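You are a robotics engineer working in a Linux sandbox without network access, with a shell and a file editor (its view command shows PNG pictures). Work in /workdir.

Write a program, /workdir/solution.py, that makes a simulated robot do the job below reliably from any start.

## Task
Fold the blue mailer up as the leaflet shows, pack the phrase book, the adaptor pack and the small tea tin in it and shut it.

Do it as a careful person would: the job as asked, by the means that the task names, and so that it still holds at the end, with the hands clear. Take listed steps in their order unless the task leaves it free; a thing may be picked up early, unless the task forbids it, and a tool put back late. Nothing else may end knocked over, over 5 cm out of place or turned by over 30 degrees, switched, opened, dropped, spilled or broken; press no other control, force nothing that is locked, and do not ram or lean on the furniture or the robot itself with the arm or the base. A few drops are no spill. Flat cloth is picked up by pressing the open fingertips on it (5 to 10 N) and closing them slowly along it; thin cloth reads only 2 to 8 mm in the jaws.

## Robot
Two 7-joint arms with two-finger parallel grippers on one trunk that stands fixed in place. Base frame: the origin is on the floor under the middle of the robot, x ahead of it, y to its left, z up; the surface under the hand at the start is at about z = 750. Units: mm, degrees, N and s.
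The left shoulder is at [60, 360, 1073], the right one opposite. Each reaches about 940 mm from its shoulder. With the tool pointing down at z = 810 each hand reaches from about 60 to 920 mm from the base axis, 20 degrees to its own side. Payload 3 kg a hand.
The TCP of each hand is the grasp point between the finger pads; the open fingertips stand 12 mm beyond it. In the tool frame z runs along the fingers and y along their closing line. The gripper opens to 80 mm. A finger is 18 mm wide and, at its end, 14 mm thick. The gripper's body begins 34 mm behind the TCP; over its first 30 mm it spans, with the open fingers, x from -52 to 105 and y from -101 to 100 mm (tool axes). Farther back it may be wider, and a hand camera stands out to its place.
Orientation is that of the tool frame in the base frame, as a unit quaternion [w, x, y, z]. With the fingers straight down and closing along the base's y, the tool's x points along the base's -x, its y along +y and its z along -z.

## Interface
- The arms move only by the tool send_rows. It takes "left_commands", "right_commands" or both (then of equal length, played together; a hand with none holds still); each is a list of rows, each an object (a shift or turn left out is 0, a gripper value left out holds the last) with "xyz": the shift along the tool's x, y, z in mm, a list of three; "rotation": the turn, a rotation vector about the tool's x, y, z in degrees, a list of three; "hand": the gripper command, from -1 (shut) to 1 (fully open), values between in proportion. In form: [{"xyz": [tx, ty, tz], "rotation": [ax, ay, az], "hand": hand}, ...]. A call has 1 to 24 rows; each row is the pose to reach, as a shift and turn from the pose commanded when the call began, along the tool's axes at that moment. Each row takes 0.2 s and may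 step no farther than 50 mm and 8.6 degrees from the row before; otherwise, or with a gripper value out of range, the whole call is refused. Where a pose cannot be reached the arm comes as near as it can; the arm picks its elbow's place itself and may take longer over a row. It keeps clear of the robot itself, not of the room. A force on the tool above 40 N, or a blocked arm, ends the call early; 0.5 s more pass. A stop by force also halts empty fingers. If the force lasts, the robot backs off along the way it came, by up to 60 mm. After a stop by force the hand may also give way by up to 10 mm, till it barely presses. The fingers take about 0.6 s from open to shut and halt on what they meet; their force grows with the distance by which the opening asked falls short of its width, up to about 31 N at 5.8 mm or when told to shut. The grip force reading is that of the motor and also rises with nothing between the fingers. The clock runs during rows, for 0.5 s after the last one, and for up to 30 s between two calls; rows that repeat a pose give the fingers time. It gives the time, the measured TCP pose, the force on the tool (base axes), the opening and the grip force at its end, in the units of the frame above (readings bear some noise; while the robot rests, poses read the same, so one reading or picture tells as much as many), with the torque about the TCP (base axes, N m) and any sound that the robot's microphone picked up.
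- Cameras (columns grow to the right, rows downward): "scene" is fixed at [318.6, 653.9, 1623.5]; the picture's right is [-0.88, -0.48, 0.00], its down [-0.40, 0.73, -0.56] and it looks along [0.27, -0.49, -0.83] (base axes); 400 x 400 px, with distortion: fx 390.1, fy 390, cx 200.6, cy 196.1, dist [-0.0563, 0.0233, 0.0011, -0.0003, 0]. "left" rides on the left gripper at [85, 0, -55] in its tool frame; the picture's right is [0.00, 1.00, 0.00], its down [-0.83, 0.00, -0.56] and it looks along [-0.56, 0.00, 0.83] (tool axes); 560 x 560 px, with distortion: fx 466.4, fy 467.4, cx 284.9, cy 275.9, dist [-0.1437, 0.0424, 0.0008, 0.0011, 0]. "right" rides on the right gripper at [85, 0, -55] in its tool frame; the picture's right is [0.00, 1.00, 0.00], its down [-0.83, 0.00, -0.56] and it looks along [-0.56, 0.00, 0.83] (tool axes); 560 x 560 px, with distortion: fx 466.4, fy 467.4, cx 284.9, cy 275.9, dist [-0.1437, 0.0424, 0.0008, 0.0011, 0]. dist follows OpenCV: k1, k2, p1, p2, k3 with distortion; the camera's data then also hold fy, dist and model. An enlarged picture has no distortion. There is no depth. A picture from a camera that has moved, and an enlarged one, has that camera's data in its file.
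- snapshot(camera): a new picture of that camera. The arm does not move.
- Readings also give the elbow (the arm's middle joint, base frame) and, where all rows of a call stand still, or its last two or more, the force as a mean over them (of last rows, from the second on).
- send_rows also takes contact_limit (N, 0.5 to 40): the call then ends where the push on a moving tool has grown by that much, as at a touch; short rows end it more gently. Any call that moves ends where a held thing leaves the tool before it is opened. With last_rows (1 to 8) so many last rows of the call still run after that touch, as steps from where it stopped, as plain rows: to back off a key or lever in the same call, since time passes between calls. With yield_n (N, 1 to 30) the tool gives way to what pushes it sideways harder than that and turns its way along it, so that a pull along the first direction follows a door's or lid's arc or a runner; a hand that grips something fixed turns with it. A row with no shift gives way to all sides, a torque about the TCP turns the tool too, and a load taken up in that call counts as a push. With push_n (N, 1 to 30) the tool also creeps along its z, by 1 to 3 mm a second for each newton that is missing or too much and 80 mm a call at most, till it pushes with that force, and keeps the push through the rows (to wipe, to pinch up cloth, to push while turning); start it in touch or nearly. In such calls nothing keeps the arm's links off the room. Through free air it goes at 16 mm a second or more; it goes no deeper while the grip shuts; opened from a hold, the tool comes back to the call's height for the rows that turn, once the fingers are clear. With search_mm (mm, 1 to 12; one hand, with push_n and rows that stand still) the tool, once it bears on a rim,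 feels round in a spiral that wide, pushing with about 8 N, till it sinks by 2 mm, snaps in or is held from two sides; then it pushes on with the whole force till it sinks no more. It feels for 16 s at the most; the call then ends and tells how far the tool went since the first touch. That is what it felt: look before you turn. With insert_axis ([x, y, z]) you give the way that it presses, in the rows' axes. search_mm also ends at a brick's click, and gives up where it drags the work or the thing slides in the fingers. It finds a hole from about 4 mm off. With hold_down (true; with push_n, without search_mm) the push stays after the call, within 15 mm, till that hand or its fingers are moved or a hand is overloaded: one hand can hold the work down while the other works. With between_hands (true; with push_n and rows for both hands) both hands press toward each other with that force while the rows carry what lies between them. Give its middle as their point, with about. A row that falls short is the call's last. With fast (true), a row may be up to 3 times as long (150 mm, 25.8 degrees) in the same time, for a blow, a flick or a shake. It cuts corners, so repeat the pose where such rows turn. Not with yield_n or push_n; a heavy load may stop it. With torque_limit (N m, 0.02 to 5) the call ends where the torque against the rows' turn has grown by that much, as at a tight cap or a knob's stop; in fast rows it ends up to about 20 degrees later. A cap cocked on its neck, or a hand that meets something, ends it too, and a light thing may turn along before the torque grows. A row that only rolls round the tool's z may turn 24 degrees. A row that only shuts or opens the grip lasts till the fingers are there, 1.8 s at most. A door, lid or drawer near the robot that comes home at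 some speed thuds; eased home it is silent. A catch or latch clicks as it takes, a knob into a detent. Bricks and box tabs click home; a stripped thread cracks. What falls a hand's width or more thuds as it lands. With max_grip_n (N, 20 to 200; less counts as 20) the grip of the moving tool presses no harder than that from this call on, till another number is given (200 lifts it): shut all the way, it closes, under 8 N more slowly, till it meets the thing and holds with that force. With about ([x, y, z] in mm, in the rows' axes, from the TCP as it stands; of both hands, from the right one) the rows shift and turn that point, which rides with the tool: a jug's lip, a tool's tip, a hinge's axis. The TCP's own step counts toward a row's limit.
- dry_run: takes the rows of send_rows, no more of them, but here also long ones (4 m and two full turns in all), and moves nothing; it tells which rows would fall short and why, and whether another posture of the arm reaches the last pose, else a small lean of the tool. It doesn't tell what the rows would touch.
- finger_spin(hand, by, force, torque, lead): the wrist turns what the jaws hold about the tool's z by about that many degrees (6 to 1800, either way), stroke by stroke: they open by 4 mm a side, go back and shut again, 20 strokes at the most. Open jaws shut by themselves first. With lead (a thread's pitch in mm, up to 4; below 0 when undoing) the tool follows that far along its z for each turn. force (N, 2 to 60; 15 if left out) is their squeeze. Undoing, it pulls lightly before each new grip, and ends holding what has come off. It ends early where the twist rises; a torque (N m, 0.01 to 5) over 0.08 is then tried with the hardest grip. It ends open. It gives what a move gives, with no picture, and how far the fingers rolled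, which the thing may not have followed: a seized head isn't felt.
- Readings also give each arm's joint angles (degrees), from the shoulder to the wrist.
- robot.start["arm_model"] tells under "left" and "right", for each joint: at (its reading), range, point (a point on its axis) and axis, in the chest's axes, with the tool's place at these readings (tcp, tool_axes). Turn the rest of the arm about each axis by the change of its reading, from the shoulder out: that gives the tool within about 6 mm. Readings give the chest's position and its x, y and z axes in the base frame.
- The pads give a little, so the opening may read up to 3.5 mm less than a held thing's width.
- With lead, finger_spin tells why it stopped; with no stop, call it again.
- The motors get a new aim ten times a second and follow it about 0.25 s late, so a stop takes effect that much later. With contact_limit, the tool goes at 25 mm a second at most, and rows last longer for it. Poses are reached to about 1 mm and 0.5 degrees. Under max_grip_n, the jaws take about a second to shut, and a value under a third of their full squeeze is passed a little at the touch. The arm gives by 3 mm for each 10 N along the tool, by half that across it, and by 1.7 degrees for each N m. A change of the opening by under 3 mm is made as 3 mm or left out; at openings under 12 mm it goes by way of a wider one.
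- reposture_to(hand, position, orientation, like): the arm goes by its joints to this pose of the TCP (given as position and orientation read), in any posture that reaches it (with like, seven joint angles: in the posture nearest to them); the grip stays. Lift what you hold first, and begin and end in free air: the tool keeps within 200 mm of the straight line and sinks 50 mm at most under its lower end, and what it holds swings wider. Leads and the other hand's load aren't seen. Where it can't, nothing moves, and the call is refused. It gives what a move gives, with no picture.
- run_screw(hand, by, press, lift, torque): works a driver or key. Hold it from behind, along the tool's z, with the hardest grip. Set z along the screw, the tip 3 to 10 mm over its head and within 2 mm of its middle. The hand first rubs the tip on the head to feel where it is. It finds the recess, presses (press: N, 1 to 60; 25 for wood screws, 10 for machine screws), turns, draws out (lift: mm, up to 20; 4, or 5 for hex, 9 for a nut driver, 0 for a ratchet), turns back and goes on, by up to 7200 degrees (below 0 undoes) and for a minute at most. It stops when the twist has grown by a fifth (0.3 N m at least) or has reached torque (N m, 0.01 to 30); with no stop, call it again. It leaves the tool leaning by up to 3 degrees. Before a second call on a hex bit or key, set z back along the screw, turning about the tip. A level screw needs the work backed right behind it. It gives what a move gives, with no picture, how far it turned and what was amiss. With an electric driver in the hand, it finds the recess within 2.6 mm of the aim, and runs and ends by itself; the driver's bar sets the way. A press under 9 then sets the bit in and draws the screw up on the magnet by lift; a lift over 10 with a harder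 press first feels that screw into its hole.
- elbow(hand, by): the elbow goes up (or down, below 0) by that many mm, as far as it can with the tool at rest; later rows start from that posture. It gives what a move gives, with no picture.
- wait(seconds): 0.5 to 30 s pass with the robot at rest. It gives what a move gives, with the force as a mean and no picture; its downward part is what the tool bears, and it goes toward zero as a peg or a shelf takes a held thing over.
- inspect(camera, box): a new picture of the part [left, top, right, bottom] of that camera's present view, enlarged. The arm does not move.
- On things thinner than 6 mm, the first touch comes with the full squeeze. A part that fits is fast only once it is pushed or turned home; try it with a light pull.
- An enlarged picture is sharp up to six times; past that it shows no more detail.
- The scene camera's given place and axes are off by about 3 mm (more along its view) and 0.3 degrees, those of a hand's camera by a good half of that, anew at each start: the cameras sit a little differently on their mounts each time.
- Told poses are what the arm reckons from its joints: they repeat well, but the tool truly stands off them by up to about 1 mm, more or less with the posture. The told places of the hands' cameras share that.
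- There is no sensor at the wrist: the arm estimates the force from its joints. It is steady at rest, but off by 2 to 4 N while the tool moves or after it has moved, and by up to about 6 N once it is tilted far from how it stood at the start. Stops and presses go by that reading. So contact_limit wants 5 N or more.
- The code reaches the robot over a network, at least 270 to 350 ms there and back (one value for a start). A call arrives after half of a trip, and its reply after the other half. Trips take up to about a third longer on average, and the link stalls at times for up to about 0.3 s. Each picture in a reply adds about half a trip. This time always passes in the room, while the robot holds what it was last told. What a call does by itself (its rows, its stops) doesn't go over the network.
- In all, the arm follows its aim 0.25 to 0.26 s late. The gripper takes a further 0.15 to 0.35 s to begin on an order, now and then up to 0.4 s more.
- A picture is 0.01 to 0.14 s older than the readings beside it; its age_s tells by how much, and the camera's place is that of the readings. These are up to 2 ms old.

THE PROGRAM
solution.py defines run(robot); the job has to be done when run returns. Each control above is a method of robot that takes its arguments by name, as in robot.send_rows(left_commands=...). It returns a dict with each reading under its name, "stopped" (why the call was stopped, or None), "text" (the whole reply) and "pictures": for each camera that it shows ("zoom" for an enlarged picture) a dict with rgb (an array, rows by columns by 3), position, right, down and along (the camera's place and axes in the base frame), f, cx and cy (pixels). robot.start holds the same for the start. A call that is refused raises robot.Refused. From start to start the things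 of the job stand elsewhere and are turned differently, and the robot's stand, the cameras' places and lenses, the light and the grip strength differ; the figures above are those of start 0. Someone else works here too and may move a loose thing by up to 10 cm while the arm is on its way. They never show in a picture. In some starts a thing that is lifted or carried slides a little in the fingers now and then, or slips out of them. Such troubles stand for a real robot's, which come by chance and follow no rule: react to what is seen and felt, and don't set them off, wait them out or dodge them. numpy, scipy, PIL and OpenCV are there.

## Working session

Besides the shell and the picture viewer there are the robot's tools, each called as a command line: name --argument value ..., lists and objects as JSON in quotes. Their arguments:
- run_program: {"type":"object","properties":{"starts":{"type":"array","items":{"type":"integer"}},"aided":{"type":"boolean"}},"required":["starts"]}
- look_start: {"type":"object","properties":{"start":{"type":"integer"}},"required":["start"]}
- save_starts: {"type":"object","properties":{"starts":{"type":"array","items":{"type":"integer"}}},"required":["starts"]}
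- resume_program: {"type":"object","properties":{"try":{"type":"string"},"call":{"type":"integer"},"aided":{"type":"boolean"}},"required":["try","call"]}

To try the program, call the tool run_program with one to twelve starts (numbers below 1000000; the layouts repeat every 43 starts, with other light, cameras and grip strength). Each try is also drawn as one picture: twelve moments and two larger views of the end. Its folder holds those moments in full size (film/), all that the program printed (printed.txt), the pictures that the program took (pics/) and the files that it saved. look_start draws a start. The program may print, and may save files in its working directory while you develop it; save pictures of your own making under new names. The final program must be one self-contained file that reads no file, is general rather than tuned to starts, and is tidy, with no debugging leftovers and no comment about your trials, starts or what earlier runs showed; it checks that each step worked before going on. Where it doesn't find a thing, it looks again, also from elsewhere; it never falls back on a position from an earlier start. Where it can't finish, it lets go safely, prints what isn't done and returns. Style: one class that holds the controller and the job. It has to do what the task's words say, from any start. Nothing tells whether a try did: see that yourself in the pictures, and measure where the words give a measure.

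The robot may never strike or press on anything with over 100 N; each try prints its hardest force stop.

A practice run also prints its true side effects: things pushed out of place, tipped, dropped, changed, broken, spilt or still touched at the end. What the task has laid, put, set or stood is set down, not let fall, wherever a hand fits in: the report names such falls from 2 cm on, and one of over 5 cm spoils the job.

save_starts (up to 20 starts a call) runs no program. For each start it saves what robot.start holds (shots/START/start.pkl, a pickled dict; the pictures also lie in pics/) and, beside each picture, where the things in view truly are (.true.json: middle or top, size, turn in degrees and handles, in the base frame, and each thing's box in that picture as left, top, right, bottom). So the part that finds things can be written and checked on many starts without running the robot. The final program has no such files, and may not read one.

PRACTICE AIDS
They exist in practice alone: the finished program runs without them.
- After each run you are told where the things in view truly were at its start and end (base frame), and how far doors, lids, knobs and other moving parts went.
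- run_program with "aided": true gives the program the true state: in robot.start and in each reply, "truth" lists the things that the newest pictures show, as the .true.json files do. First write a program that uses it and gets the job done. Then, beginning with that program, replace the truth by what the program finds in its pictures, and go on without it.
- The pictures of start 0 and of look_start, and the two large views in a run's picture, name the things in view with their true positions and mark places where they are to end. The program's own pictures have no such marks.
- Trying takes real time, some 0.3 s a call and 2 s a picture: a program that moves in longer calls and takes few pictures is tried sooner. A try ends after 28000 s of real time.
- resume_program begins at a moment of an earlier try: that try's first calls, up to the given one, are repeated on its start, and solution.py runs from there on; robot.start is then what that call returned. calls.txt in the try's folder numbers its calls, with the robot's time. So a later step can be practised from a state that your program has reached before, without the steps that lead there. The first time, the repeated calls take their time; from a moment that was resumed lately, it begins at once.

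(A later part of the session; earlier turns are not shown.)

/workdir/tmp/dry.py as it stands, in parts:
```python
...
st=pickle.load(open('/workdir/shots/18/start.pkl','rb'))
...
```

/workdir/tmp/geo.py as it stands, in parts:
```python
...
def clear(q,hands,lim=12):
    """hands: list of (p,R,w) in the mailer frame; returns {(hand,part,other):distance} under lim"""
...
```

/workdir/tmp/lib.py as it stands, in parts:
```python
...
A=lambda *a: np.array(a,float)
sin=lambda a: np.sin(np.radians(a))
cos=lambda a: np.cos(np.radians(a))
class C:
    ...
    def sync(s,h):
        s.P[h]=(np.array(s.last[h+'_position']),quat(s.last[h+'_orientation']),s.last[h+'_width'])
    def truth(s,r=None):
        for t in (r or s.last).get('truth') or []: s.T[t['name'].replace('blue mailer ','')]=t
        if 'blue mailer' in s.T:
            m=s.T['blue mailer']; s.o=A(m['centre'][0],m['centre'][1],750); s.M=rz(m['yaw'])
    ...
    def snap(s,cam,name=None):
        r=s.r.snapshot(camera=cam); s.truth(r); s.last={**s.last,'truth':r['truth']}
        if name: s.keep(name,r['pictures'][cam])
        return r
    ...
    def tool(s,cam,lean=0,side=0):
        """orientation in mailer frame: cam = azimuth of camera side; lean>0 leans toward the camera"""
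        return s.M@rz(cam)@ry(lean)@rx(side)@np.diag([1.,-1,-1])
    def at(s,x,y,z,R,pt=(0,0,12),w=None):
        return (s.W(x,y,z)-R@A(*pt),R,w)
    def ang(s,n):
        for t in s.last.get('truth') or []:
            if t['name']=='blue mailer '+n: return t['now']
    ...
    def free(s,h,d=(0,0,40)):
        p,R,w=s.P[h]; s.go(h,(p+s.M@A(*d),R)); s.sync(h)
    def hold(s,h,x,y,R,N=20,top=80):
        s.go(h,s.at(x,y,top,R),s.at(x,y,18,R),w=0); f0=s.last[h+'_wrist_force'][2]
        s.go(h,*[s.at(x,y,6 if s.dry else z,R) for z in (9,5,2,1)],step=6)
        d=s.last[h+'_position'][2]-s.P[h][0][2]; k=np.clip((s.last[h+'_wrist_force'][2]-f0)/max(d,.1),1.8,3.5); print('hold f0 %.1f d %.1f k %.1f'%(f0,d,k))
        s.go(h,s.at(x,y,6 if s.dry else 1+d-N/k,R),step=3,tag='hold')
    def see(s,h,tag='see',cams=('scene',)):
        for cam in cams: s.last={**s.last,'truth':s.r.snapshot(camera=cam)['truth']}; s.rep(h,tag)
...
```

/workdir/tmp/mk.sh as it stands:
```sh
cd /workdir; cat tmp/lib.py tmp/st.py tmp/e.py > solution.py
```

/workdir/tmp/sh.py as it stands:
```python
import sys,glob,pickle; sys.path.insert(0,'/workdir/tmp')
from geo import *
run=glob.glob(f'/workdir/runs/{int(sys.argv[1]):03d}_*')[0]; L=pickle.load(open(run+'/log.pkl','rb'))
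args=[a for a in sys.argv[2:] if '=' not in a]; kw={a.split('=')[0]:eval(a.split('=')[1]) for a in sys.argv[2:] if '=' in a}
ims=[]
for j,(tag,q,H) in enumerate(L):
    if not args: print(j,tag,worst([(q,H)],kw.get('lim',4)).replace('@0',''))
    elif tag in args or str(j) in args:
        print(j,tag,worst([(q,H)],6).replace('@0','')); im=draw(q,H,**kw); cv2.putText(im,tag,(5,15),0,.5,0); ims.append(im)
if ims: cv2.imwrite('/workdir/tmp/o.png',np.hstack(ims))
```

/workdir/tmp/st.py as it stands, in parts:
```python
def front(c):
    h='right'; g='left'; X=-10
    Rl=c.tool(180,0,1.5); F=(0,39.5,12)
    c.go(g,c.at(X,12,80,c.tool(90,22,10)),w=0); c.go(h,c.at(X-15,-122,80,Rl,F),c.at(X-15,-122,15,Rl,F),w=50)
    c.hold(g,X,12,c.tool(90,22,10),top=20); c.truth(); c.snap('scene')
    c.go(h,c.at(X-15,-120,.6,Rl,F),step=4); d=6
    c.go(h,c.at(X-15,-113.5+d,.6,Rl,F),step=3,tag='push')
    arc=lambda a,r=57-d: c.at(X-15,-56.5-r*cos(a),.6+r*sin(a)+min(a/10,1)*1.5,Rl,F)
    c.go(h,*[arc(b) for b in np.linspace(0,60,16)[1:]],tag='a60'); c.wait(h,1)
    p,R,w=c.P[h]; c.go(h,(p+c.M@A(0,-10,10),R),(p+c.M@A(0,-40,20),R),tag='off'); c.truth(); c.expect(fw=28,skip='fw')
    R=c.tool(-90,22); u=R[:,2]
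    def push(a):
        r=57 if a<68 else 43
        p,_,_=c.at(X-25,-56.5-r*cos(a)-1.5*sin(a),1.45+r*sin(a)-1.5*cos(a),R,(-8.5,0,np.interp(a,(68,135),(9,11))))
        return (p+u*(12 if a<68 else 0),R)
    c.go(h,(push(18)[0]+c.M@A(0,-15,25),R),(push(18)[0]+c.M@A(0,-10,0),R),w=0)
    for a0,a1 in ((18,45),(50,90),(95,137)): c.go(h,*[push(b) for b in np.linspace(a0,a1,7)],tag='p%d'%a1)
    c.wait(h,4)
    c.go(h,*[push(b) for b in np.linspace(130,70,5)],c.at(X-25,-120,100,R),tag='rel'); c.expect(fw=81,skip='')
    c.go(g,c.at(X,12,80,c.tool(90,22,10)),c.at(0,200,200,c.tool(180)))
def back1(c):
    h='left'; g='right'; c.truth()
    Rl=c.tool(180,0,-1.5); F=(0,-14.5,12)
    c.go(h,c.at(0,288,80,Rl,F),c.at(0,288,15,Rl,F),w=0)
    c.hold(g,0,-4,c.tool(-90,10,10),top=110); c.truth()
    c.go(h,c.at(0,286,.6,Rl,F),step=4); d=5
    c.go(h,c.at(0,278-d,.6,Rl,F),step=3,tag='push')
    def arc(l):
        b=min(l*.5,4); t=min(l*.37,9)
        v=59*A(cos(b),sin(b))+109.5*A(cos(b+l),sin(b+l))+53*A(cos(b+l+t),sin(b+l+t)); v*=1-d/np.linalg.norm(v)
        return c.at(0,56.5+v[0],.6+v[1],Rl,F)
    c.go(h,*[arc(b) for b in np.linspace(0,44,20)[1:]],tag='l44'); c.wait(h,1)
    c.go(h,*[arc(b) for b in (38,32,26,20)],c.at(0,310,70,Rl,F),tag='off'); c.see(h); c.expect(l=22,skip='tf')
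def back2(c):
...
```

```bash
cd /workdir; cat > tmp/e.py <<'E'
def run(robot):
    c=C(robot); c.free('left'); h='right'; g='left'; F=(0,39.5,12); told=False
    c.rep=lambda *a,**k:None
    c.go(g,c.at(-10,0,80,c.tool(90,22,10)),w=0); c.go(h,c.at(-25,-125,80,c.tool(180),F),w=50); c.snap('scene')
    def go(k,*a,**kw):
        r=c.go(k,*a,soft=True,**kw)
        if r['stopped']: raise ValueError
    res={}
    for i in range(5):
      for name,side,w,N in (('shut20',10,0,20),('shut13',10,0,13),('open20',8,40,20),('shut20s18',18,0,20)):
        c.truth(); Rh=c.tool(90,22,side); Rl=c.tool(180,0,1.5); o0=c.o.copy()
        pt=(5,(w/2+14.5),12); pts=[(5,k*(w/2+14.5),12) for k in (1,-1)]; pt=min(pts,key=lambda p:(Rh@A(*p))[2])
        H=lambda z:c.at(-20,0,z,Rh,pt); st='hold'
        try:
            go(h,c.at(-20,-122,15,Rl,F),c.at(-20,-120,4,Rl,F),c.at(-20,-120,.7,Rl,F))
            go(g,H(15),w=w); go(g,H(5),H(2),H(2.2-N/3.5),step=4); f=np.round(c.last['left_wrist_force']); c.truth(); st='push'
            arc=lambda a,r=51: c.at(-20,-56.5-r*cos(a),.6+r*sin(a)+min(a/10,1)*1.5,Rl,F)
            go(h,arc(0),*[arc(a) for a in (2,5,8,11,14,17)],step=3); a=c.ang('front wall'); f2=np.round(c.last['left_wrist_force']),np.round(c.last['right_wrist_force']); c.truth(); st='back'; d=c.o-o0
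            go(h,arc(8),c.at(-20,-122,8,Rl,F)); out='ok %s %s %s %s'%(a,f,*f2)+' d%d,%d'%tuple(d[:2])
        except ValueError:
            out='STOP '+st; c.sync(h); c.sync(g)
            if not told: print(c.last['text'][:700]); told=True
            c.free(h,(0,-10,15))
        print(name,out); c.go(g,H(15),soft=True)
E
sh tmp/mk.sh
```

```text
(no output)
```

resume_program --try "026_start18" --call 6 --aided true

```text
start 18: the program ran to its end; ended at 219 s after 124 calls; force stops 7, the hardest at 40 N; side effects: none; picture: runs/039_start18/film.png
truly, at the start (base frame, mm): blue mailer middle [481.0, 73.0, 751.0], turned 8.0 degrees; phrase book middle [441.0, -316.0, 762.0], turned 159.0 degrees; blue mailer inside top [480.0, 77.0, 753.0], turned 8.0 degrees; adaptor pack middle [480.0, -229.0, 763.0], turned 152.0 degrees; small tea tin middle [514.0, -154.0, 762.0], turned 156.0 degrees; gift tray middle [473.0, -245.0, 754.0], turned 156.0 degrees; blue mailer right back ear middle [583.0, 173.0, 751.0], turned to 0.0 degrees (shut 90.0, open 0.0); blue mailer back wall middle [469.0, 158.0, 751.0], turned to -0.0 degrees (shut 90.0, open 0.0); blue mailer right outer wall middle [602.0, 90.0, 751.0], turned to -0.0 degrees (shut 90.0, open 0.0); blue mailer right lid wing middle [559.0, 256.0, 751.0], turned to 0.0 degrees (shut 90.0, open 0.0); blue mailer right wall top middle [634.0, 95.0, 751.0], turned to 0.0 degrees (shut 90.0, open 0.0); blue mailer lid middle [457.0, 241.0, 751.0], turned to -0.0 degrees (shut 90.0, open 0.0); blue mailer right inner wall middle [666.0, 100.0, 751.0], turned to 0.0 degrees (shut 90.0, open 0.0); blue mailer right front ear middle [607.0, 6.0, 751.0], turned to -0.0 degrees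 (shut 90.0, open 0.0); blue mailer front wall middle [493.0, -12.0, 751.0], turned to 0.0 degrees (shut 90.0, open 0.0); leaflet middle [818.0, 230.0, 883.0], turned -90.0 degrees
truly, at the end (base frame, mm): blue mailer middle [462.0, 234.0, 752.0], turned -5.0 degrees; blue mailer inside top [462.0, 238.0, 753.0], turned -5.0 degrees; blue mailer front wall middle [454.0, 149.0, 753.0], turned to 3.4 degrees (shut 90.0, open 0.0); blue mailer back wall middle [470.0, 319.0, 752.0], turned to 0.0 degrees (shut 90.0, open 0.0); blue mailer left outer wall middle [340.0, 246.0, 752.0], turned to 0.1 degrees (shut 90.0, open 0.0); blue mailer left front ear middle [339.0, 161.0, 753.0], turned to 0.1 degrees (shut 90.0, open 0.0); blue mailer right front ear middle [568.0, 140.0, 753.0], turned to 0.0 degrees (shut 90.0, open 0.0); blue mailer right outer wall middle [584.0, 223.0, 752.0], turned to 0.0 degrees (shut 90.0, open 0.0); blue mailer right back ear middle [584.0, 307.0, 752.0], turned to 0.1 degrees (shut 90.0, open 0.0); blue mailer lid middle [478.0, 403.0, 752.0], turned to -0.0 degrees (shut 90.0, open 0.0); blue mailer left lid wing middle [375.0, 413.0, 752.0], turned to 0.0 degrees (shut 90.0, open 0.0); blue mailer right lid wing middle [580.0, 394.0, 752.0], turned to 0.0 degrees (shut 90.0, open 0.0); blue mailer right inner wall middle [647.0, 216.0, 752.0], turned to -0.0 degrees (shut 90.0, open 0.0); blue mailer tuck flap middle [485.0, 483.0, 751.0], turned to 0.0 degrees (shut 90.0, open 0.0); gift tray middle [473.0, -245.0, 754.0], turned 156.0 degrees; leaflet middle [818.0, 230.0, 883.0], turned -90.0 degrees
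truly, parts that move: blue mailer right back ear turns from 90 (shut) to 0 (open) degrees: 0 at the start, 0 to 0.1 on the way, 0.1 at the end; blue mailer back wall turns from 90 (shut) to 0 (open) degrees: -0 at the start, -0 to -0 on the way, 0 at the end; blue mailer right outer wall turns from 90 (shut) to 0 (open) degrees: -0 at the start, -0 to 0.1 on the way, 0 at the end; blue mailer right lid wing turns from 90 (shut) to 0 (open) degrees: 0 at the start, 0 to 0 on the way, 0 at the end; blue mailer right wall top turns from 90 (shut) to 0 (open) degrees: 0 at the start, 0 to 0 on the way, 0 at the end; blue mailer lid turns from 90 (shut) to 0 (open) degrees: -0 at the start, -0 to -0 on the way, -0 at the end; blue mailer right inner wall turns from 90 (shut) to 0 (open) degrees: 0 at the start, 0 to 0 on the way, -0 at the end; blue mailer right front ear turns from 90 (shut) to 0 (open) degrees: -0 at the start, -0 to -0 on the way, 0 at the end
shut20 ok 14.5 [-5. -2. 22.] [-3.  2. 21.] [ 3. -6. -4.] d1,2
shut13 ok 14.3 [-3. -2. 16.] [-1.  1. 15.] [ 4. -6. -3.] d1,3
open20 ok 14.5 [-5. -1. 22.] [-3.  2. 22.] [ 2. -8. -3.] d1,2
shut20s18 ok 13.4 [-5. -2. 18.] [-4.  1. 18.] [ 2. -9. -2.] d1,2
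shut20 ok 13.7 [-3.  0. 22.] [-2.  3. 21.] [ 3. -8. -3.] d0,2
STOP stopped in row 7 (left hand): the force on the tool passed its limit at 40 N (the readings are from 
time_s: 79.3
left_position: [410.1, 204.8, 769.0]
left_orientation: [0.074, 0.706, 0.678, -0.191]
left_wrist_force: [-5.2, 0.0, 11.1]
left_moment: [0.19, 0.07, 0.01]
left_width: 0.0
left_grasp_force: 0.1
left_joint angles: [-32.1, 26.8, 45.6, 153.8, 18.5, 13.3, -99.3]
left_elbow: [255.7, 412.8, 1329.1]
right_position: [421.2, 52.1, 763.4]
right_orientation: [-0.001, 0.002, 1.0, -0.015]
right_wrist_force: [1.9, -0.8, -1.0]
right_moment: [0.17, 0.01, -0.23]
right_width: 50.0
right_grasp_force: 0.0
right_joint angles: [32.2, 34.0, 14.8, 123.8, -21.8, 26.0, 64.7]
right_elbow: [254.1, -212.8, 1290.1]
right joints allow a turn about the tool's z of: [100.0, -300.0]
chest position: [0.1, 0.1, 1072.
shut13 STOP push
open20 ok 13.6 [-7. -0. 26.] [-5.  1. 25.] [ 0. -7. -4.] d1,2
shut20s18 ok 14.2 [-5. -2. 23.] [-3.  4. 22.] [ 1. -6. -2.] d2,3
STOP stopped in row 6 (left hand): the force on the tool passed its limit at 40 N (the readings are from 
shut20 STOP push
STOP stopped in row 8 (left hand): the force on the tool passed its limit at 40 N (the readings are from 
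shut13 STOP push
open20 ok 15.2 [-7.  0. 22.] [-5.  2. 22.] [ 1. -7. -2.] d1,2
shut20s18 ok 15.5 [-6.  1. 22.] [-4.  4. 20.] [ 2. -7. -4.] d1,2
STOP stopped in row 6 (left hand): the force on the tool passed its limit at 40 N (the readings are from 
shut20 STOP push
STOP stopped in row 5 (left hand): the force on the tool passed its limit at 40 N (the readings are from 
shut13 STOP push
open20 ok 14.3 [-7. -1. 28.] [-2.  2. 26.] [ 0. -9. -2.] d2,3
shut20s18 ok 15.8 [-6. -2. 25.] [-4.  0. 23.] [ 2. -7. -3.] d1,2
STOP stopped in row 7 (left hand): the force on the tool passed its limit at 40 N (the readings are from 
shut20 STOP push
STOP stopped in row 5 (left hand): the force on the tool passed its limit at 40 N (the readings are from 
shut13 STOP push
open20 ok 14.3 [-6.  0. 27.] [-5.  2. 25.] [ -1. -10.  -2.] d0,2
shut20s18 ok 16.8 [-3. -3. 24.] [-0.  3. 22.] [ 3. -7. -3.] d2,3
```

```bash
cd /workdir
python3 - <<'E'
s=open('tmp/lib.py').read()
i=s.index("    def hold("); j=s.index("    def see(")
s=s[:i]+'''    def hold(s,h,x,y,R,N=20,top=80,w=30,only=False):
        pt=min([(5,k*(w/2+14.5),8) for k in (1,-1)],key=lambda p:(R@A(*p))[2]); H=lambda z:s.at(x,y,z+6.9 if z>0 or not s.dry else 7,R,pt)
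        s.go(h,H(top),H(12),w=w); f0=s.last[h+'_wrist_force'][2]
        if only: return
        s.go(h,H(3),H(-1),H(-3),H(-5),step=6)
        d=s.last[h+'_position'][2]-s.P[h][0][2]; k=np.clip((s.last[h+'_wrist_force'][2]-f0)/max(d,.1),1.8,3.5)
        s.go(h,H(-5+d-N/k),step=3,tag='hold')
'''+s[j:]
open('tmp/lib.py','w').write(s)
s=open('tmp/st.py').read()
s=s.replace("c.go(g,c.at(X,12,80,c.tool(90,22,10)),w=0);","c.hold(g,X-15,12,c.tool(90,22,10),only=True);").replace("c.hold(g,X,12,c.tool(90,22,10),top=20)","c.hold(g,X-15,12,c.tool(90,22,10),top=12)")
s=s.replace("R=c.tool(-90,22); u","R=c.tool(-90,22,0); u")
open('tmp/st.py','w').write(s)
E
cat > tmp/e.py <<'E'
def run(robot):
    c=C(robot); c.free('left'); front(c); back1(c); back2(c)
E
sh tmp/mk.sh; python3 tmp/dry.py "draw=('p137','b130')" "view=dict(az=0,el=10)"
```

```text
Traceback (most recent call last):
  File "/workdir/tmp/dry.py", line 5, in <module>
    kw={a.split('=')[0]:eval(a.split('=')[1]) for a in sys.argv[1:]}
                        ~~~~^^^^^^^^^^^^^^^^^
  File "<string>", line 1
    dict(az
        ^
SyntaxError: '(' was never closed
```

View /workdir/tmp/o.png

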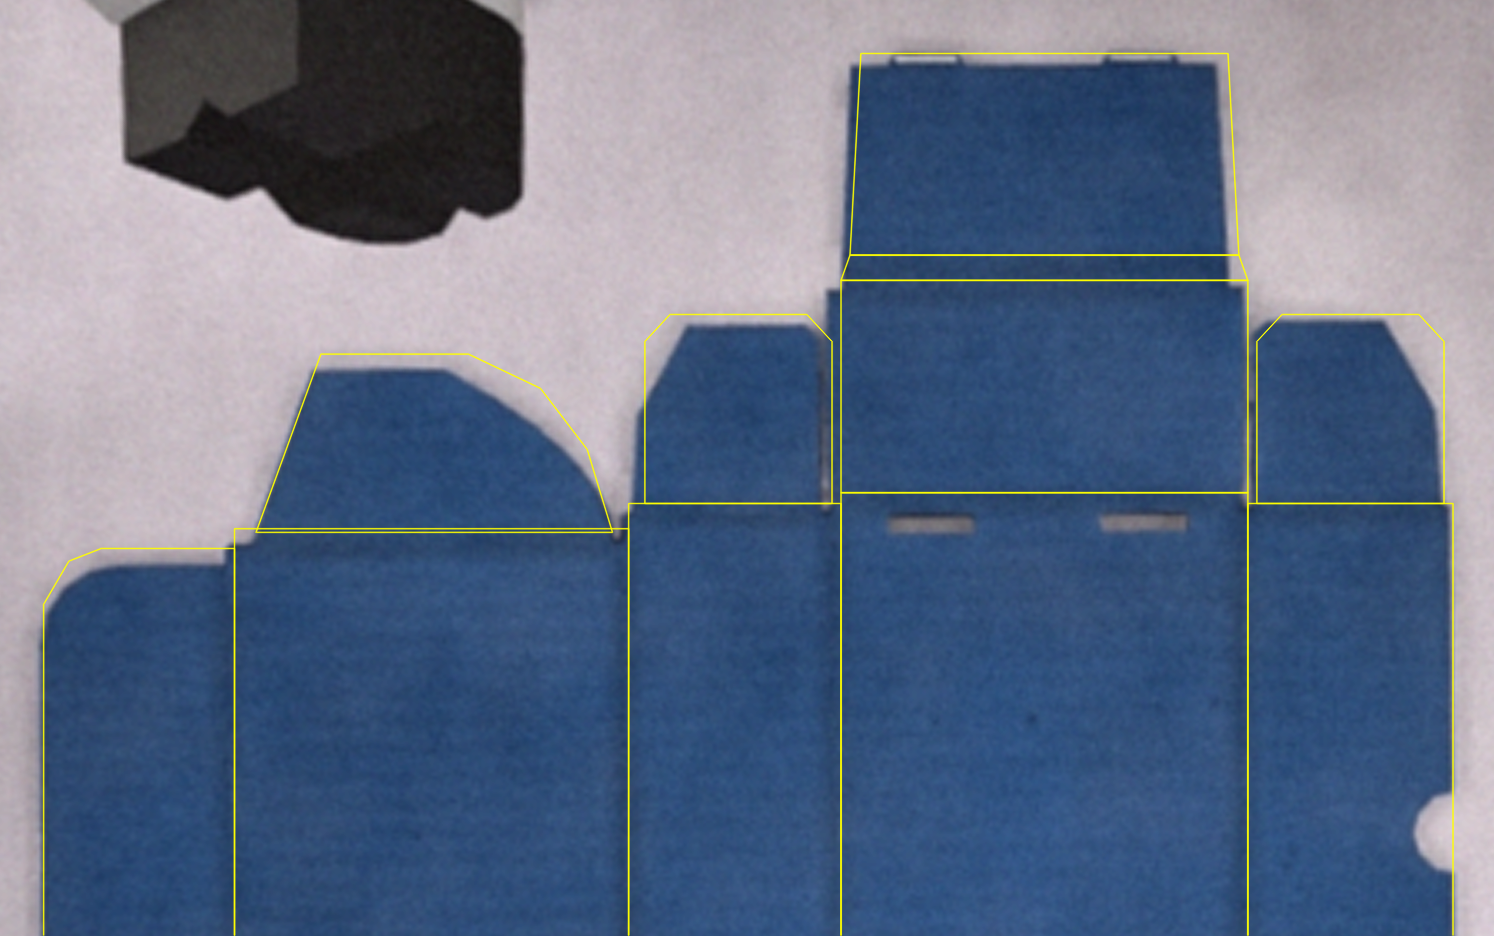

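```bash
cd /workdir; sed -i "s/eval(a.split('=')\[1\])/eval(a.split('=',1)[1])/" tmp/dry.py tmp/sh.py; python3 tmp/dry.py "draw=('p137','b130')" "view=dict(az=0,el=10)"
```

```text
time 95a60: l.block/o.body:3@14
p137: l.block/o.block:-5@6
rel: l.block/o.block:0@0
b115: r.block/l:8@0
b130: r.block/l:7@0 r.body/bw:4@0 r.body/l:4@0 r.body/llw:7@0
ret: r.block/l:7@0 r.body/bw:4@0 r.body/l:4@0 r.body/llw:7@0
open: r.block/l:7@0 r.body/bw:4@0 r.body/l:4@0 r.body/llw:7@0
out: r.block/l:7@0 r.body/bw:4@0 r.body/l:4@0 r.body/llw:7@0
```

View /workdir/tmp/o.png

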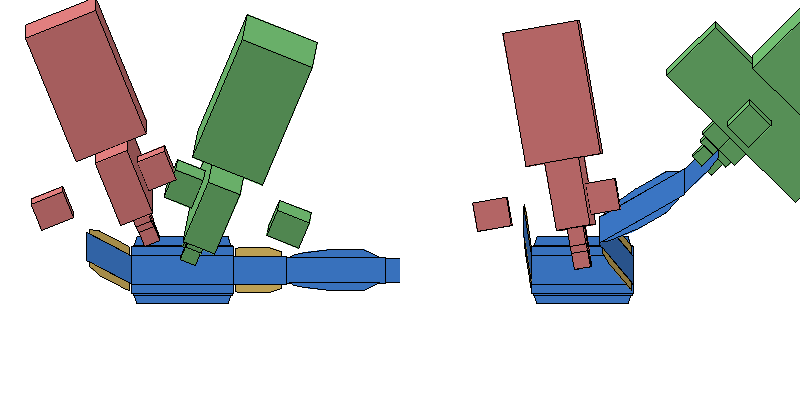

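```bash
cd /workdir; python3 - <<'E'
s=open('tmp/st.py').read()
s=s.replace("F=(0,39.5,12)","F=(0,46.5,12)").replace("w=50)","w=64)").replace("c.at(X-25,-56.5","c.at(45,-56.5").replace("c.at(X-25,-120,100,R)","c.at(45,-120,100,R)")
s=s.replace("c.hold(g,0,-4,","c.hold(g,0,-7,")
open('tmp/st.py','w').write(s)
E
sh tmp/mk.sh; python3 tmp/dry.py
```

```text
time 94b130: r.body/bw:7@0 r.body/l:7@0
ret: r.body/bw:7@0 r.body/l:7@0
open: r.body/bw:7@0 r.body/l:7@0
out: r.body/bw:7@0 r.body/l:7@0
```

resume_program --try "026_start18" --call 6 --aided true

```text
start 18: the program ran to its end; ended at 30 s after 10 calls; force stops 1, the hardest at 40 N; side effects: gift box is still touched; picture: runs/040_start18/film.png
truly, at the start (base frame, mm): blue mailer middle [481.0, 73.0, 751.0], turned 8.0 degrees; phrase book middle [441.0, -316.0, 762.0], turned 159.0 degrees; blue mailer inside top [480.0, 77.0, 753.0], turned 8.0 degrees; adaptor pack middle [480.0, -229.0, 763.0], turned 152.0 degrees; small tea tin middle [514.0, -154.0, 762.0], turned 156.0 degrees; gift tray middle [473.0, -245.0, 754.0], turned 156.0 degrees; blue mailer right back ear middle [583.0, 173.0, 751.0], turned to 0.0 degrees (shut 90.0, open 0.0); blue mailer back wall middle [469.0, 158.0, 751.0], turned to -0.0 degrees (shut 90.0, open 0.0); blue mailer right outer wall middle [602.0, 90.0, 751.0], turned to -0.0 degrees (shut 90.0, open 0.0); blue mailer right lid wing middle [559.0, 256.0, 751.0], turned to 0.0 degrees (shut 90.0, open 0.0); blue mailer right wall top middle [634.0, 95.0, 751.0], turned to 0.0 degrees (shut 90.0, open 0.0); blue mailer lid middle [457.0, 241.0, 751.0], turned to -0.0 degrees (shut 90.0, open 0.0); blue mailer right inner wall middle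 [666.0, 100.0, 751.0], turned to 0.0 degrees (shut 90.0, open 0.0); blue mailer right front ear middle [607.0, 6.0, 751.0], turned to -0.0 degrees (shut 90.0, open 0.0); blue mailer front wall middle [493.0, -12.0, 751.0], turned to 0.0 degrees (shut 90.0, open 0.0); leaflet middle [818.0, 230.0, 883.0], turned -90.0 degrees
truly, at the end (base frame, mm): blue mailer middle [440.0, 195.0, 751.0], turned -1.0 degrees; blue mailer inside top [440.0, 199.0, 753.0], turned -1.0 degrees; blue mailer left outer wall middle [318.0, 196.0, 752.0], turned to 0.1 degrees (shut 90.0, open 0.0); blue mailer front wall middle [439.0, 110.0, 758.0], turned to 13.0 degrees (shut 90.0, open 0.0); blue mailer back wall middle [441.0, 281.0, 752.0], turned to 0.0 degrees (shut 90.0, open 0.0); blue mailer left front ear middle [324.0, 113.0, 758.0], turned to 0.0 degrees (shut 90.0, open 0.0); blue mailer right front ear middle [554.0, 110.0, 758.0], turned to 0.0 degrees (shut 90.0, open 0.0); blue mailer lid middle [442.0, 364.0, 752.0], turned to -0.0 degrees (shut 90.0, open 0.0); blue mailer left lid wing middle [339.0, 366.0, 752.0], turned to 0.0 degrees (shut 90.0, open 0.0); blue mailer right outer wall middle [563.0, 194.0, 752.0], turned to 0.1 degrees (shut 90.0, open 0.0); blue mailer right back ear middle [556.0, 278.0, 752.0], turned to 0.0 degrees (shut 90.0, open 0.0); blue mailer right wall top middle [595.0, 193.0, 752.0], turned to -0.0 degrees (shut 90.0, open 0.0); blue mailer right lid wing middle [545.0, 364.0, 752.0], turned to 0.0 degrees (shut 90.0, open 0.0); blue mailer right inner wall middle [627.0, 193.0, 752.0], turned to -0.0 degrees (shut 90.0, open 0.0); blue mailer tuck flap middle [443.0, 445.0, 751.0], turned to 0.0 degrees (shut 90.0, open 0.0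); leaflet middle [818.0, 230.0, 883.0], turned -90.0 degrees
truly, parts that move: blue mailer right back ear turns from 90 (shut) to 0 (open) degrees: 0 at the start, 0 to 0 on the way, 0 at the end; blue mailer back wall turns from 90 (shut) to 0 (open) degrees: -0 at the start, -0 to -0 on the way, 0 at the end; blue mailer right outer wall turns from 90 (shut) to 0 (open) degrees: -0 at the start, -0 to 0.1 on the way, 0.1 at the end; blue mailer right lid wing turns from 90 (shut) to 0 (open) degrees: 0 at the start, 0 to 0 on the way, 0 at the end; blue mailer right wall top turns from 90 (shut) to 0 (open) degrees: 0 at the start, 0 to 0 on the way, -0 at the end; blue mailer lid turns from 90 (shut) to 0 (open) degrees: -0 at the start, -0 to -0 on the way, -0 at the end; blue mailer right inner wall turns from 90 (shut) to 0 (open) degrees: 0 at the start, 0 to 0 on the way, -0 at the end; blue mailer right front ear turns from 90 (shut) to 0 (open) degrees: -0 at the start, -0 to -0 on the way, 0 at the end
hold l e 0,0,6 r 0,-1,-0 F -6,0,22 w28.4 g0 | 0,0,1 0 0 
push r e 0,-4,0 r -0,0,-0 F 1,-9,2 w62.6 g0 oF -4,3,20 | 1,2,1 -1 0 
STOP stopped in row 12 (left hand): the force on the tool passed its limit at 40 N (the readings are from
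stop r e 0,0,0 r 0,0,0 F 0,-0,0 w63.9 g0 oF -0,1,3 | 2,4,1 -1 0 fw=13
```

```bash
cd /workdir; grep -h -o "stopped in row.*" runs/*/printed.txt | sed 's/row [0-9]*//' | cut -c1-260 | sort | uniq -c | sort -rn | head -20; cat runs/040_start18/calls.txt | tail -8; ls runs/040_start18/film; grep -h -A3 "passed its limit" runs/01[0-9]*/printed.txt | cut -c1-400 | head -12
```

```text
      9 stopped in  (left hand): the force on the tool passed its limit at 40 N (the readings are from 
      2 stopped in  (right hand): the force on the tool passed its limit at 43 N (the readings are from
      2 stopped in  (right hand): the force on the tool passed its limit at 40 N (the reading
      2 stopped in  (right hand): the force on the tool passed its limit at 40 N (the readin
      2 stopped in  (left hand): the force on the tool passed its limit at 40 N (the readings are from after the stop); the commanded pose is now the measured one
      2 stopped in  (left hand): the force on the tool passed its limit at 40 N (the readings are from
      2 stopped in  (left hand): the force on the tool passed its limit at 40 N (the readings
      1 stopped in  (right hand): the force on the tool passed its limit at 67 N (the readings are from
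      1 stopped in  (right hand): the force on the tool passed its limit at 56 N (the readings are fro
      1 stopped in  (right hand): the force on the tool passed its limit at 51 N (the readings are from
      1 stopped in  (right hand): the force on the tool passed its limit at 46 N (the readings are from
      1 stopped in  (right hand): the force on the tool passed its limit at 45 N (the readings are from
      1 stopped in  (right hand): the force on the tool passed its limit at 41 N (the readings are fro
      1 stopped in  (right hand): the force on the tool changed by as much as was asked; the commanded
      1 stopped in  (left hand): the force on the tool passed its limit at 82 N (the readings are from after the stop); the commanded pose is now the measured one
      1 stopped in  (left hand): the force on the tool passed its limit at 66 N (the readings are from 
      1 stopped in  (left hand): the force on the tool passed its limit at 46 N (the readings are from 
      1 stopped in  (left hand): the force on the tool passed its limit at 41 N (the readings are from after the stop); the commanded pose is now the measured one
9 18.9 s send_rows
10 20.1 s send_rows
11 22.0 s send_rows
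12 23.0 s send_rows
13 23.4 s snapshot
14 25.2 s send_rows
15 27.1 s send_rows
16 30.2 s send_rows
00_12s.png
01_12s.png
02_19s.png
03_19s.png
04_19s.png
05_23s.png
06_23s.png
07_30s.png
08_30s.png
09_30s.png
10_30s.png
11_30s.png
STOP stopped in row 4 (right hand): the force on the tool passed its limit at 40 N (the reading
25 a45 l -55.4,-64.5,34.9 e 0.0,0.0,0.0 F -1,1,-0 w80 oF 0,1,-1 | 0,-1,1 -92 0 fw=7
26  l -54.5,-74.4,40.0 e 0.5,0.7,-0.1 F -2,1,-1 w80 oF 1,1,-2 | 0,-1,2 -92 0 fw=7
## s [0, -1, 2] -92.0 0 bw=0 fw=7 lbe=0 liw=-0 llw=0 low=0 lwt=-0 l=-0 rbe=0 row=0 rwt=-0
--
STOP stopped in row 5 (right hand): the force on the tool passed its limit at 40 N (the reading
20 a30 l -40.2,-163.7,21.1 e 0.0,0.0,0.0 F -1,-0,0 w80 oF -1,-0,0 | -0,2,2 -92 0 
22 a45 l -39.3,-150.4,42.9 e 0.2,-0.9,0.5 F -1,0,-0 w80 oF 0,-1,2 | -0,2,1 -92 0 
24 a63 l -39.7,-142.2,49.7 e -0.2,-6.5,-2.7 F -1,-0,-1 w80 oF 0,-0,0 left hand out of reach, approached as far as the arm can: row 5 (row 5: the arm would meet the other arm; short by 4.0 mm and 0.0 degrees) | -0,2,1 -92 0 
--
STOP stopped in row 12 (right hand): the force on the tool passed its limit at 40 N (the readin
214  l -38.8,-163.8,20.5 e 0.0,0.0,0.0 F -1,1,0 w80 oF -0,-1,2 | 1,2,1 -95 0 
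```

View /workdir/runs/040_start18/film.png

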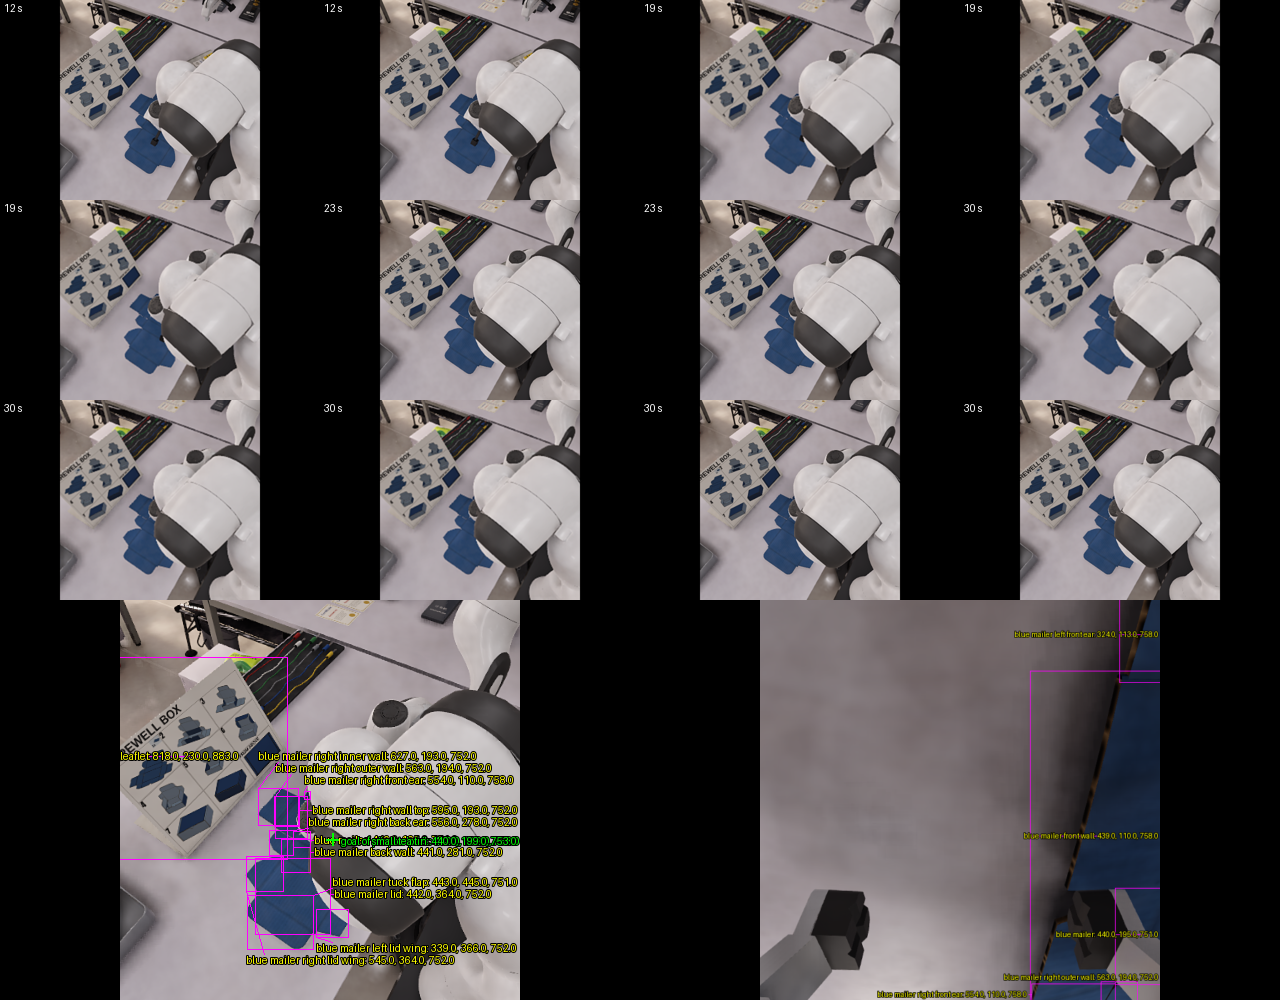

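```bash
cd /workdir; cat > tmp/e.py <<'E'
def run(robot):
    c=C(robot); c.free('left'); h='right'; g='left'; F=(0,46.5,12)
    c.rep=lambda *a,**k:None
    import builtins
    say=builtins.print; globals()['print']=lambda *a,**k:None
    c.go(g,c.at(-10,0,80,c.tool(90,22,10)),w=30); c.go(h,c.at(-25,-125,80,c.tool(180),F),w=64); c.snap('scene')
    def go(k,*a,**kw):
        r=c.go(k,*a,soft=True,**kw)
        if r['stopped']: raise ValueError(r['stopped'][11:17]+r['stopped'].split('limit at')[1][:5])
    J=lambda:np.array(c.last['left_joint angles'])
    for i in range(3):
      for name,x,y,dz,lean,side,push in (('table',-150,200,-2.9,22,10,0),('card',-25,12,0,22,10,0),('push',-25,12,0,22,10,1),('push5,20',-25,12,0,5,18,1)):
        c.truth(); Rh=c.tool(90,lean,side); Rl=c.tool(180,0,1.5); o0=c.o.copy(); w=30
        pt=min([(5,k*(w/2+14.5),8) for k in (1,-1)],key=lambda p:(Rh@A(*p))[2]); H=lambda z:c.at(x,y,z+6.9+dz,Rh,pt); st='hold'; f=None
        arc=lambda a,r=51: c.at(-25,-56.5-r*cos(a),.6+r*sin(a)+min(a/10,1)*1.5,Rl,F)
        try:
            go(h,c.at(-25,-122,15,Rl,F),c.at(-25,-120,4,Rl,F),c.at(-25,-120,.7 if push else 10,Rl,F))
            go(g,H(15)); go(g,H(3),H(0),H(-4),H(-8),step=4); f=np.round(c.last['left_wrist_force']); j=J(); p0=np.array(c.last['left_position']); c.truth(); st='move'
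            if push: go(h,arc(0),*[arc(a) for a in (2,5,8,11,14,17,17,17,17,17,17,17)],step=3); st='back'; f2=np.round(c.last['left_wrist_force']); go(h,arc(8),c.at(-25,-122,8,Rl,F))
            else:
                go(h,c.at(-25,-125,60,Rl,F),c.at(100,-300,200,Rl,F),c.at(-25,-125,60,Rl,F),c.at(-25,-90,60,Rl,F)); f2=np.round(c.last['left_wrist_force']); go(h,c.at(-25,-125,40,Rl,F))
            out='ok %s'%f2
        except ValueError as e:
            out='STOP '+st+str(e); c.sync(h); c.sync(g); c.free(h,(0,-10,15))
        say(name,f,out,'dp',np.round(np.array(c.last['left_position'])-p0,1),'dj',np.round(J()-j,1)); c.go(g,H(25),soft=True)
    say(j)
E
sh tmp/mk.sh
```

```text
(no output)
```

resume_program --try "026_start18" --call 6 --aided true

```text
start 18: the program crashed; ended at 31 s after 8 calls; force stops 1, the hardest at 41 N; side effects: none; picture: runs/041_start18/film.png
truly, at the start (base frame, mm): blue mailer middle [481.0, 73.0, 751.0], turned 8.0 degrees; phrase book middle [441.0, -316.0, 762.0], turned 159.0 degrees; blue mailer inside top [480.0, 77.0, 753.0], turned 8.0 degrees; adaptor pack middle [480.0, -229.0, 763.0], turned 152.0 degrees; small tea tin middle [514.0, -154.0, 762.0], turned 156.0 degrees; gift tray middle [473.0, -245.0, 754.0], turned 156.0 degrees; blue mailer right back ear middle [583.0, 173.0, 751.0], turned to 0.0 degrees (shut 90.0, open 0.0); blue mailer back wall middle [469.0, 158.0, 751.0], turned to -0.0 degrees (shut 90.0, open 0.0); blue mailer right outer wall middle [602.0, 90.0, 751.0], turned to -0.0 degrees (shut 90.0, open 0.0); blue mailer right lid wing middle [559.0, 256.0, 751.0], turned to 0.0 degrees (shut 90.0, open 0.0); blue mailer right wall top middle [634.0, 95.0,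 751.0], turned to 0.0 degrees (shut 90.0, open 0.0); blue mailer lid middle [457.0, 241.0, 751.0], turned to -0.0 degrees (shut 90.0, open 0.0); blue mailer right inner wall middle [666.0, 100.0, 751.0], turned to 0.0 degrees (shut 90.0, open 0.0); blue mailer right front ear middle [607.0, 6.0, 751.0], turned to -0.0 degrees (shut 90.0, open 0.0); blue mailer front wall middle [493.0, -12.0, 751.0], turned to 0.0 degrees (shut 90.0, open 0.0); leaflet middle [818.0, 230.0, 883.0], turned -90.0 degrees
truly, at the end (base frame, mm): blue mailer middle [438.0, 191.0, 752.0], turned 0.0 degrees; blue mailer inside top [438.0, 195.0, 753.0], turned 0.0 degrees; small tea tin middle [514.0, -154.0, 762.0], turned 156.0 degrees; blue mailer front wall middle [438.0, 106.0, 752.0], turned to 0.0 degrees (shut 90.0, open 0.0); blue mailer left front ear middle [323.0, 107.0, 752.0], turned to 0.0 degrees (shut 90.0, open 0.0); blue mailer right front ear middle [553.0, 106.0, 752.0], turned to 0.0 degrees (shut 90.0, open 0.0); blue mailer lid middle [439.0, 360.0, 751.0], turned to -0.0 degrees (shut 90.0, open 0.0); blue mailer tuck flap middle [440.0, 440.0, 751.0], turned to 0.0 degrees (shut 90.0, open 0.0); blue mailer left inner wall middle [252.0, 192.0, 752.0], turned to 0.0 degrees (shut 90.0, open 0.0); blue mailer left wall top middle [283.0, 192.0, 752.0], turned to 0.0 degrees (shut 90.0, open 0.0); blue mailer left outer wall middle [316.0, 191.0, 752.0], turned to 0.0 degrees (shut 90.0, open 0.0); blue mailer back wall middle [439.0, 276.0, 752.0], turned to -0.0 degrees (shut 90.0, open 0.0); blue mailer right outer wall middle [561.0, 190.0, 752.0], turned to 0.0 degrees (shut 90.0, open 0.0); blue mailer right wall top middle [593.0, 190.0, 752.0], turned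 to 0.0 degrees (shut 90.0, open 0.0); gift tray middle [473.0, -245.0, 754.0], turned 156.0 degrees; blue mailer right inner wall middle [625.0, 190.0, 752.0], turned to 0.0 degrees (shut 90.0, open 0.0)
truly, parts that move: blue mailer right back ear turns from 90 (shut) to 0 (open) degrees: 0 at the start, 0 to 0 on the way, 0 at the end; blue mailer back wall turns from 90 (shut) to 0 (open) degrees: -0 at the start, -0 to -0 on the way, -0 at the end; blue mailer right outer wall turns from 90 (shut) to 0 (open) degrees: -0 at the start, -0 to -0 on the way, 0 at the end; blue mailer right lid wing turns from 90 (shut) to 0 (open) degrees: 0 at the start, 0 to 0 on the way, 0 at the end; blue mailer right wall top turns from 90 (shut) to 0 (open) degrees: 0 at the start, 0 to 0 on the way, 0 at the end; blue mailer lid turns from 90 (shut) to 0 (open) degrees: -0 at the start, -0 to -0 on the way, -0 at the end; blue mailer right inner wall turns from 90 (shut) to 0 (open) degrees: 0 at the start, 0 to 0 on the way, 0 at the end; blue mailer right front ear turns from 90 (shut) to 0 (open) degrees: -0 at the start, -0 to -0 on the way, 0 at the end
Traceback (most recent call last):
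  File "solution.py", line 200, in run
    say(name,f,out,'dp',np.round(np.array(c.last['left_position'])-p0,1),'dj',np.round(J()-j,1)); c.go(g,H(25),soft=True)
                                                                   ^^
UnboundLocalError: cannot access local variable 'p0' where it is not associated with a value
```

```bash
cd /workdir; sed -i "s/('table',-150,200,-2.9/('table',0,305,-2.9/; s/st='hold'; f=None/st='hold'; f=None; p0=0; j=0/; s/H(-4),H(-8)/H(-4),H(-7)/" tmp/e.py; sh tmp/mk.sh
```

```text
(no output)
```

resume_program --try "026_start18" --call 6 --aided true

```text
start 18: the program ran to its end; ended at 168 s after 76 calls; force stops 0; side effects: none; picture: runs/042_start18/film.png
truly, at the start (base frame, mm): blue mailer middle [481.0, 73.0, 751.0], turned 8.0 degrees; phrase book middle [441.0, -316.0, 762.0], turned 159.0 degrees; blue mailer inside top [480.0, 77.0, 753.0], turned 8.0 degrees; adaptor pack middle [480.0, -229.0, 763.0], turned 152.0 degrees; small tea tin middle [514.0, -154.0, 762.0], turned 156.0 degrees; gift tray middle [473.0, -245.0, 754.0], turned 156.0 degrees; blue mailer right back ear middle [583.0, 173.0, 751.0], turned to 0.0 degrees (shut 90.0, open 0.0); blue mailer back wall middle [469.0, 158.0, 751.0], turned to -0.0 degrees (shut 90.0, open 0.0); blue mailer right outer wall middle [602.0, 90.0, 751.0], turned to -0.0 degrees (shut 90.0, open 0.0); blue mailer right lid wing middle [559.0, 256.0, 751.0], turned to 0.0 degrees (shut 90.0, open 0.0); blue mailer right wall top middle [634.0, 95.0, 751.0], turned to 0.0 degrees (shut 90.0, open 0.0); blue mailer lid middle [457.0, 241.0, 751.0], turned to -0.0 degrees (shut 90.0, open 0.0); blue mailer right inner wall middle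 [666.0, 100.0, 751.0], turned to 0.0 degrees (shut 90.0, open 0.0); blue mailer right front ear middle [607.0, 6.0, 751.0], turned to -0.0 degrees (shut 90.0, open 0.0); blue mailer front wall middle [493.0, -12.0, 751.0], turned to 0.0 degrees (shut 90.0, open 0.0); leaflet middle [818.0, 230.0, 883.0], turned -90.0 degrees
truly, at the end (base frame, mm): blue mailer middle [443.0, 203.0, 752.0], turned -2.0 degrees; blue mailer inside top [444.0, 207.0, 753.0], turned -2.0 degrees; blue mailer left outer wall middle [321.0, 207.0, 752.0], turned to 0.0 degrees (shut 90.0, open 0.0); blue mailer front wall middle [441.0, 118.0, 752.0], turned to 0.1 degrees (shut 90.0, open 0.0); blue mailer back wall middle [446.0, 288.0, 752.0], turned to -0.0 degrees (shut 90.0, open 0.0); blue mailer left back ear middle [332.0, 291.0, 752.0], turned to 0.0 degrees (shut 90.0, open 0.0); blue mailer left wall top middle [289.0, 208.0, 752.0], turned to -0.0 degrees (shut 90.0, open 0.0); blue mailer left front ear middle [326.0, 123.0, 752.0], turned to 0.0 degrees (shut 90.0, open 0.0); blue mailer left inner wall middle [257.0, 209.0, 752.0], turned to -0.0 degrees (shut 90.0, open 0.0); blue mailer right front ear middle [555.0, 115.0, 752.0], turned to 0.0 degrees (shut 90.0, open 0.0); blue mailer lid middle [449.0, 372.0, 752.0], turned to -0.0 degrees (shut 90.0, open 0.0); blue mailer left lid wing middle [346.0, 377.0, 752.0], turned to 0.0 degrees (shut 90.0, open 0.0); blue mailer right outer wall middle [566.0, 199.0, 752.0], turned to 0.0 degrees (shut 90.0, open 0.0); blue mailer right back ear middle [561.0, 283.0, 752.0], turned to 0.0 degrees (shut 90.0, open 0.0); blue mailer right wall top middle [598.0, 197.0, 752.0], turned to -0.0 degrees (shut 90.0, open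 0.0); blue mailer right lid wing middle [553.0, 370.0, 752.0], turned to 0.0 degrees (shut 90.0, open 0.0)
truly, parts that move: blue mailer right back ear turns from 90 (shut) to 0 (open) degrees: 0 at the start, 0 to 0 on the way, 0 at the end; blue mailer back wall turns from 90 (shut) to 0 (open) degrees: -0 at the start, -0 to -0 on the way, -0 at the end; blue mailer right outer wall turns from 90 (shut) to 0 (open) degrees: -0 at the start, -0 to -0 on the way, 0 at the end; blue mailer right lid wing turns from 90 (shut) to 0 (open) degrees: 0 at the start, 0 to 0 on the way, 0 at the end; blue mailer right wall top turns from 90 (shut) to 0 (open) degrees: 0 at the start, 0 to 0 on the way, -0 at the end; blue mailer lid turns from 90 (shut) to 0 (open) degrees: -0 at the start, -0 to -0 on the way, -0 at the end; blue mailer right inner wall turns from 90 (shut) to 0 (open) degrees: 0 at the start, 0 to 0 on the way, 0 at the end; blue mailer right front ear turns from 90 (shut) to 0 (open) degrees: -0 at the start, -0 to -0 on the way, 0 at the end
table [-8. -6. 27.] ok [-7. -7. 28.] dp [-0.1  0.1  0. ] dj [ 0.   0.   0.   0.1 -0.1  0.  -0.1]
card [-2. -6. 23.] ok [-2. -2. 26.] dp [ 0.1  0.  -0.1] dj [ 0.2  0.   0.   0.   0.  -0.2  0.1]
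push [-3. -5. 24.] ok [-1.  0. 24.] dp [ 0.9  1.2 -0.2] dj [ 0.1 -0.1 -0.2  0.   0.  -0.1  0.1]
push5,20 [-4. -4. 16.] ok [-2.  1. 14.] dp [1.4 1.1 0.1] dj [ 0.1  0.  -0.3 -0.1 -0.2 -0.1  0.3]
table [-7. -6. 24.] ok [-6. -6. 24.] dp [0.  0.1 0. ] dj [-0.1 -0.1  0.   0.  -0.1  0.1  0. ]
card [-6. -2. 21.] ok [-6. -3. 22.] dp [0. 0. 0.] dj [0. 0. 0. 0. 0. 0. 0.]
push [-7. -2. 23.] ok [-3.  1. 21.] dp [1.2 1.4 0. ] dj [ 0.   0.  -0.1 -0.1  0.  -0.2  0. ]
push5,20 [-6. -2. 22.] ok [-2.  2. 16.] dp [1.5 0.5 0.3] dj [ 0.4 -0.1 -0.4  0.  -0.3 -0.1  0.7]
table [-7. -6. 22.] ok [-7. -6. 22.] dp [ 0.1  0.1 -0.1] dj [ 0.   0.   0.   0.   0.  -0.1 -0.1]
card [-7. -0. 22.] ok [-6. -1. 21.] dp [0.1 0.  0. ] dj [-0.1  0.   0.1  0.   0.   0.   0. ]
push [-5. -2. 20.] ok [-2.  1. 19.] dp [1.3 1.4 0.1] dj [-0.1  0.   0.   0.   0.  -0.3 -0.1]
push5,20 [-6.  0. 17.] ok [-1.  3. 13.] dp [1.8 0.9 0.4] dj [ 0.   0.  -0.2  0.  -0.1 -0.3  0.2]
[ -6.1  18.9  24.8 150.7   3.   27.8 -77.3]
```

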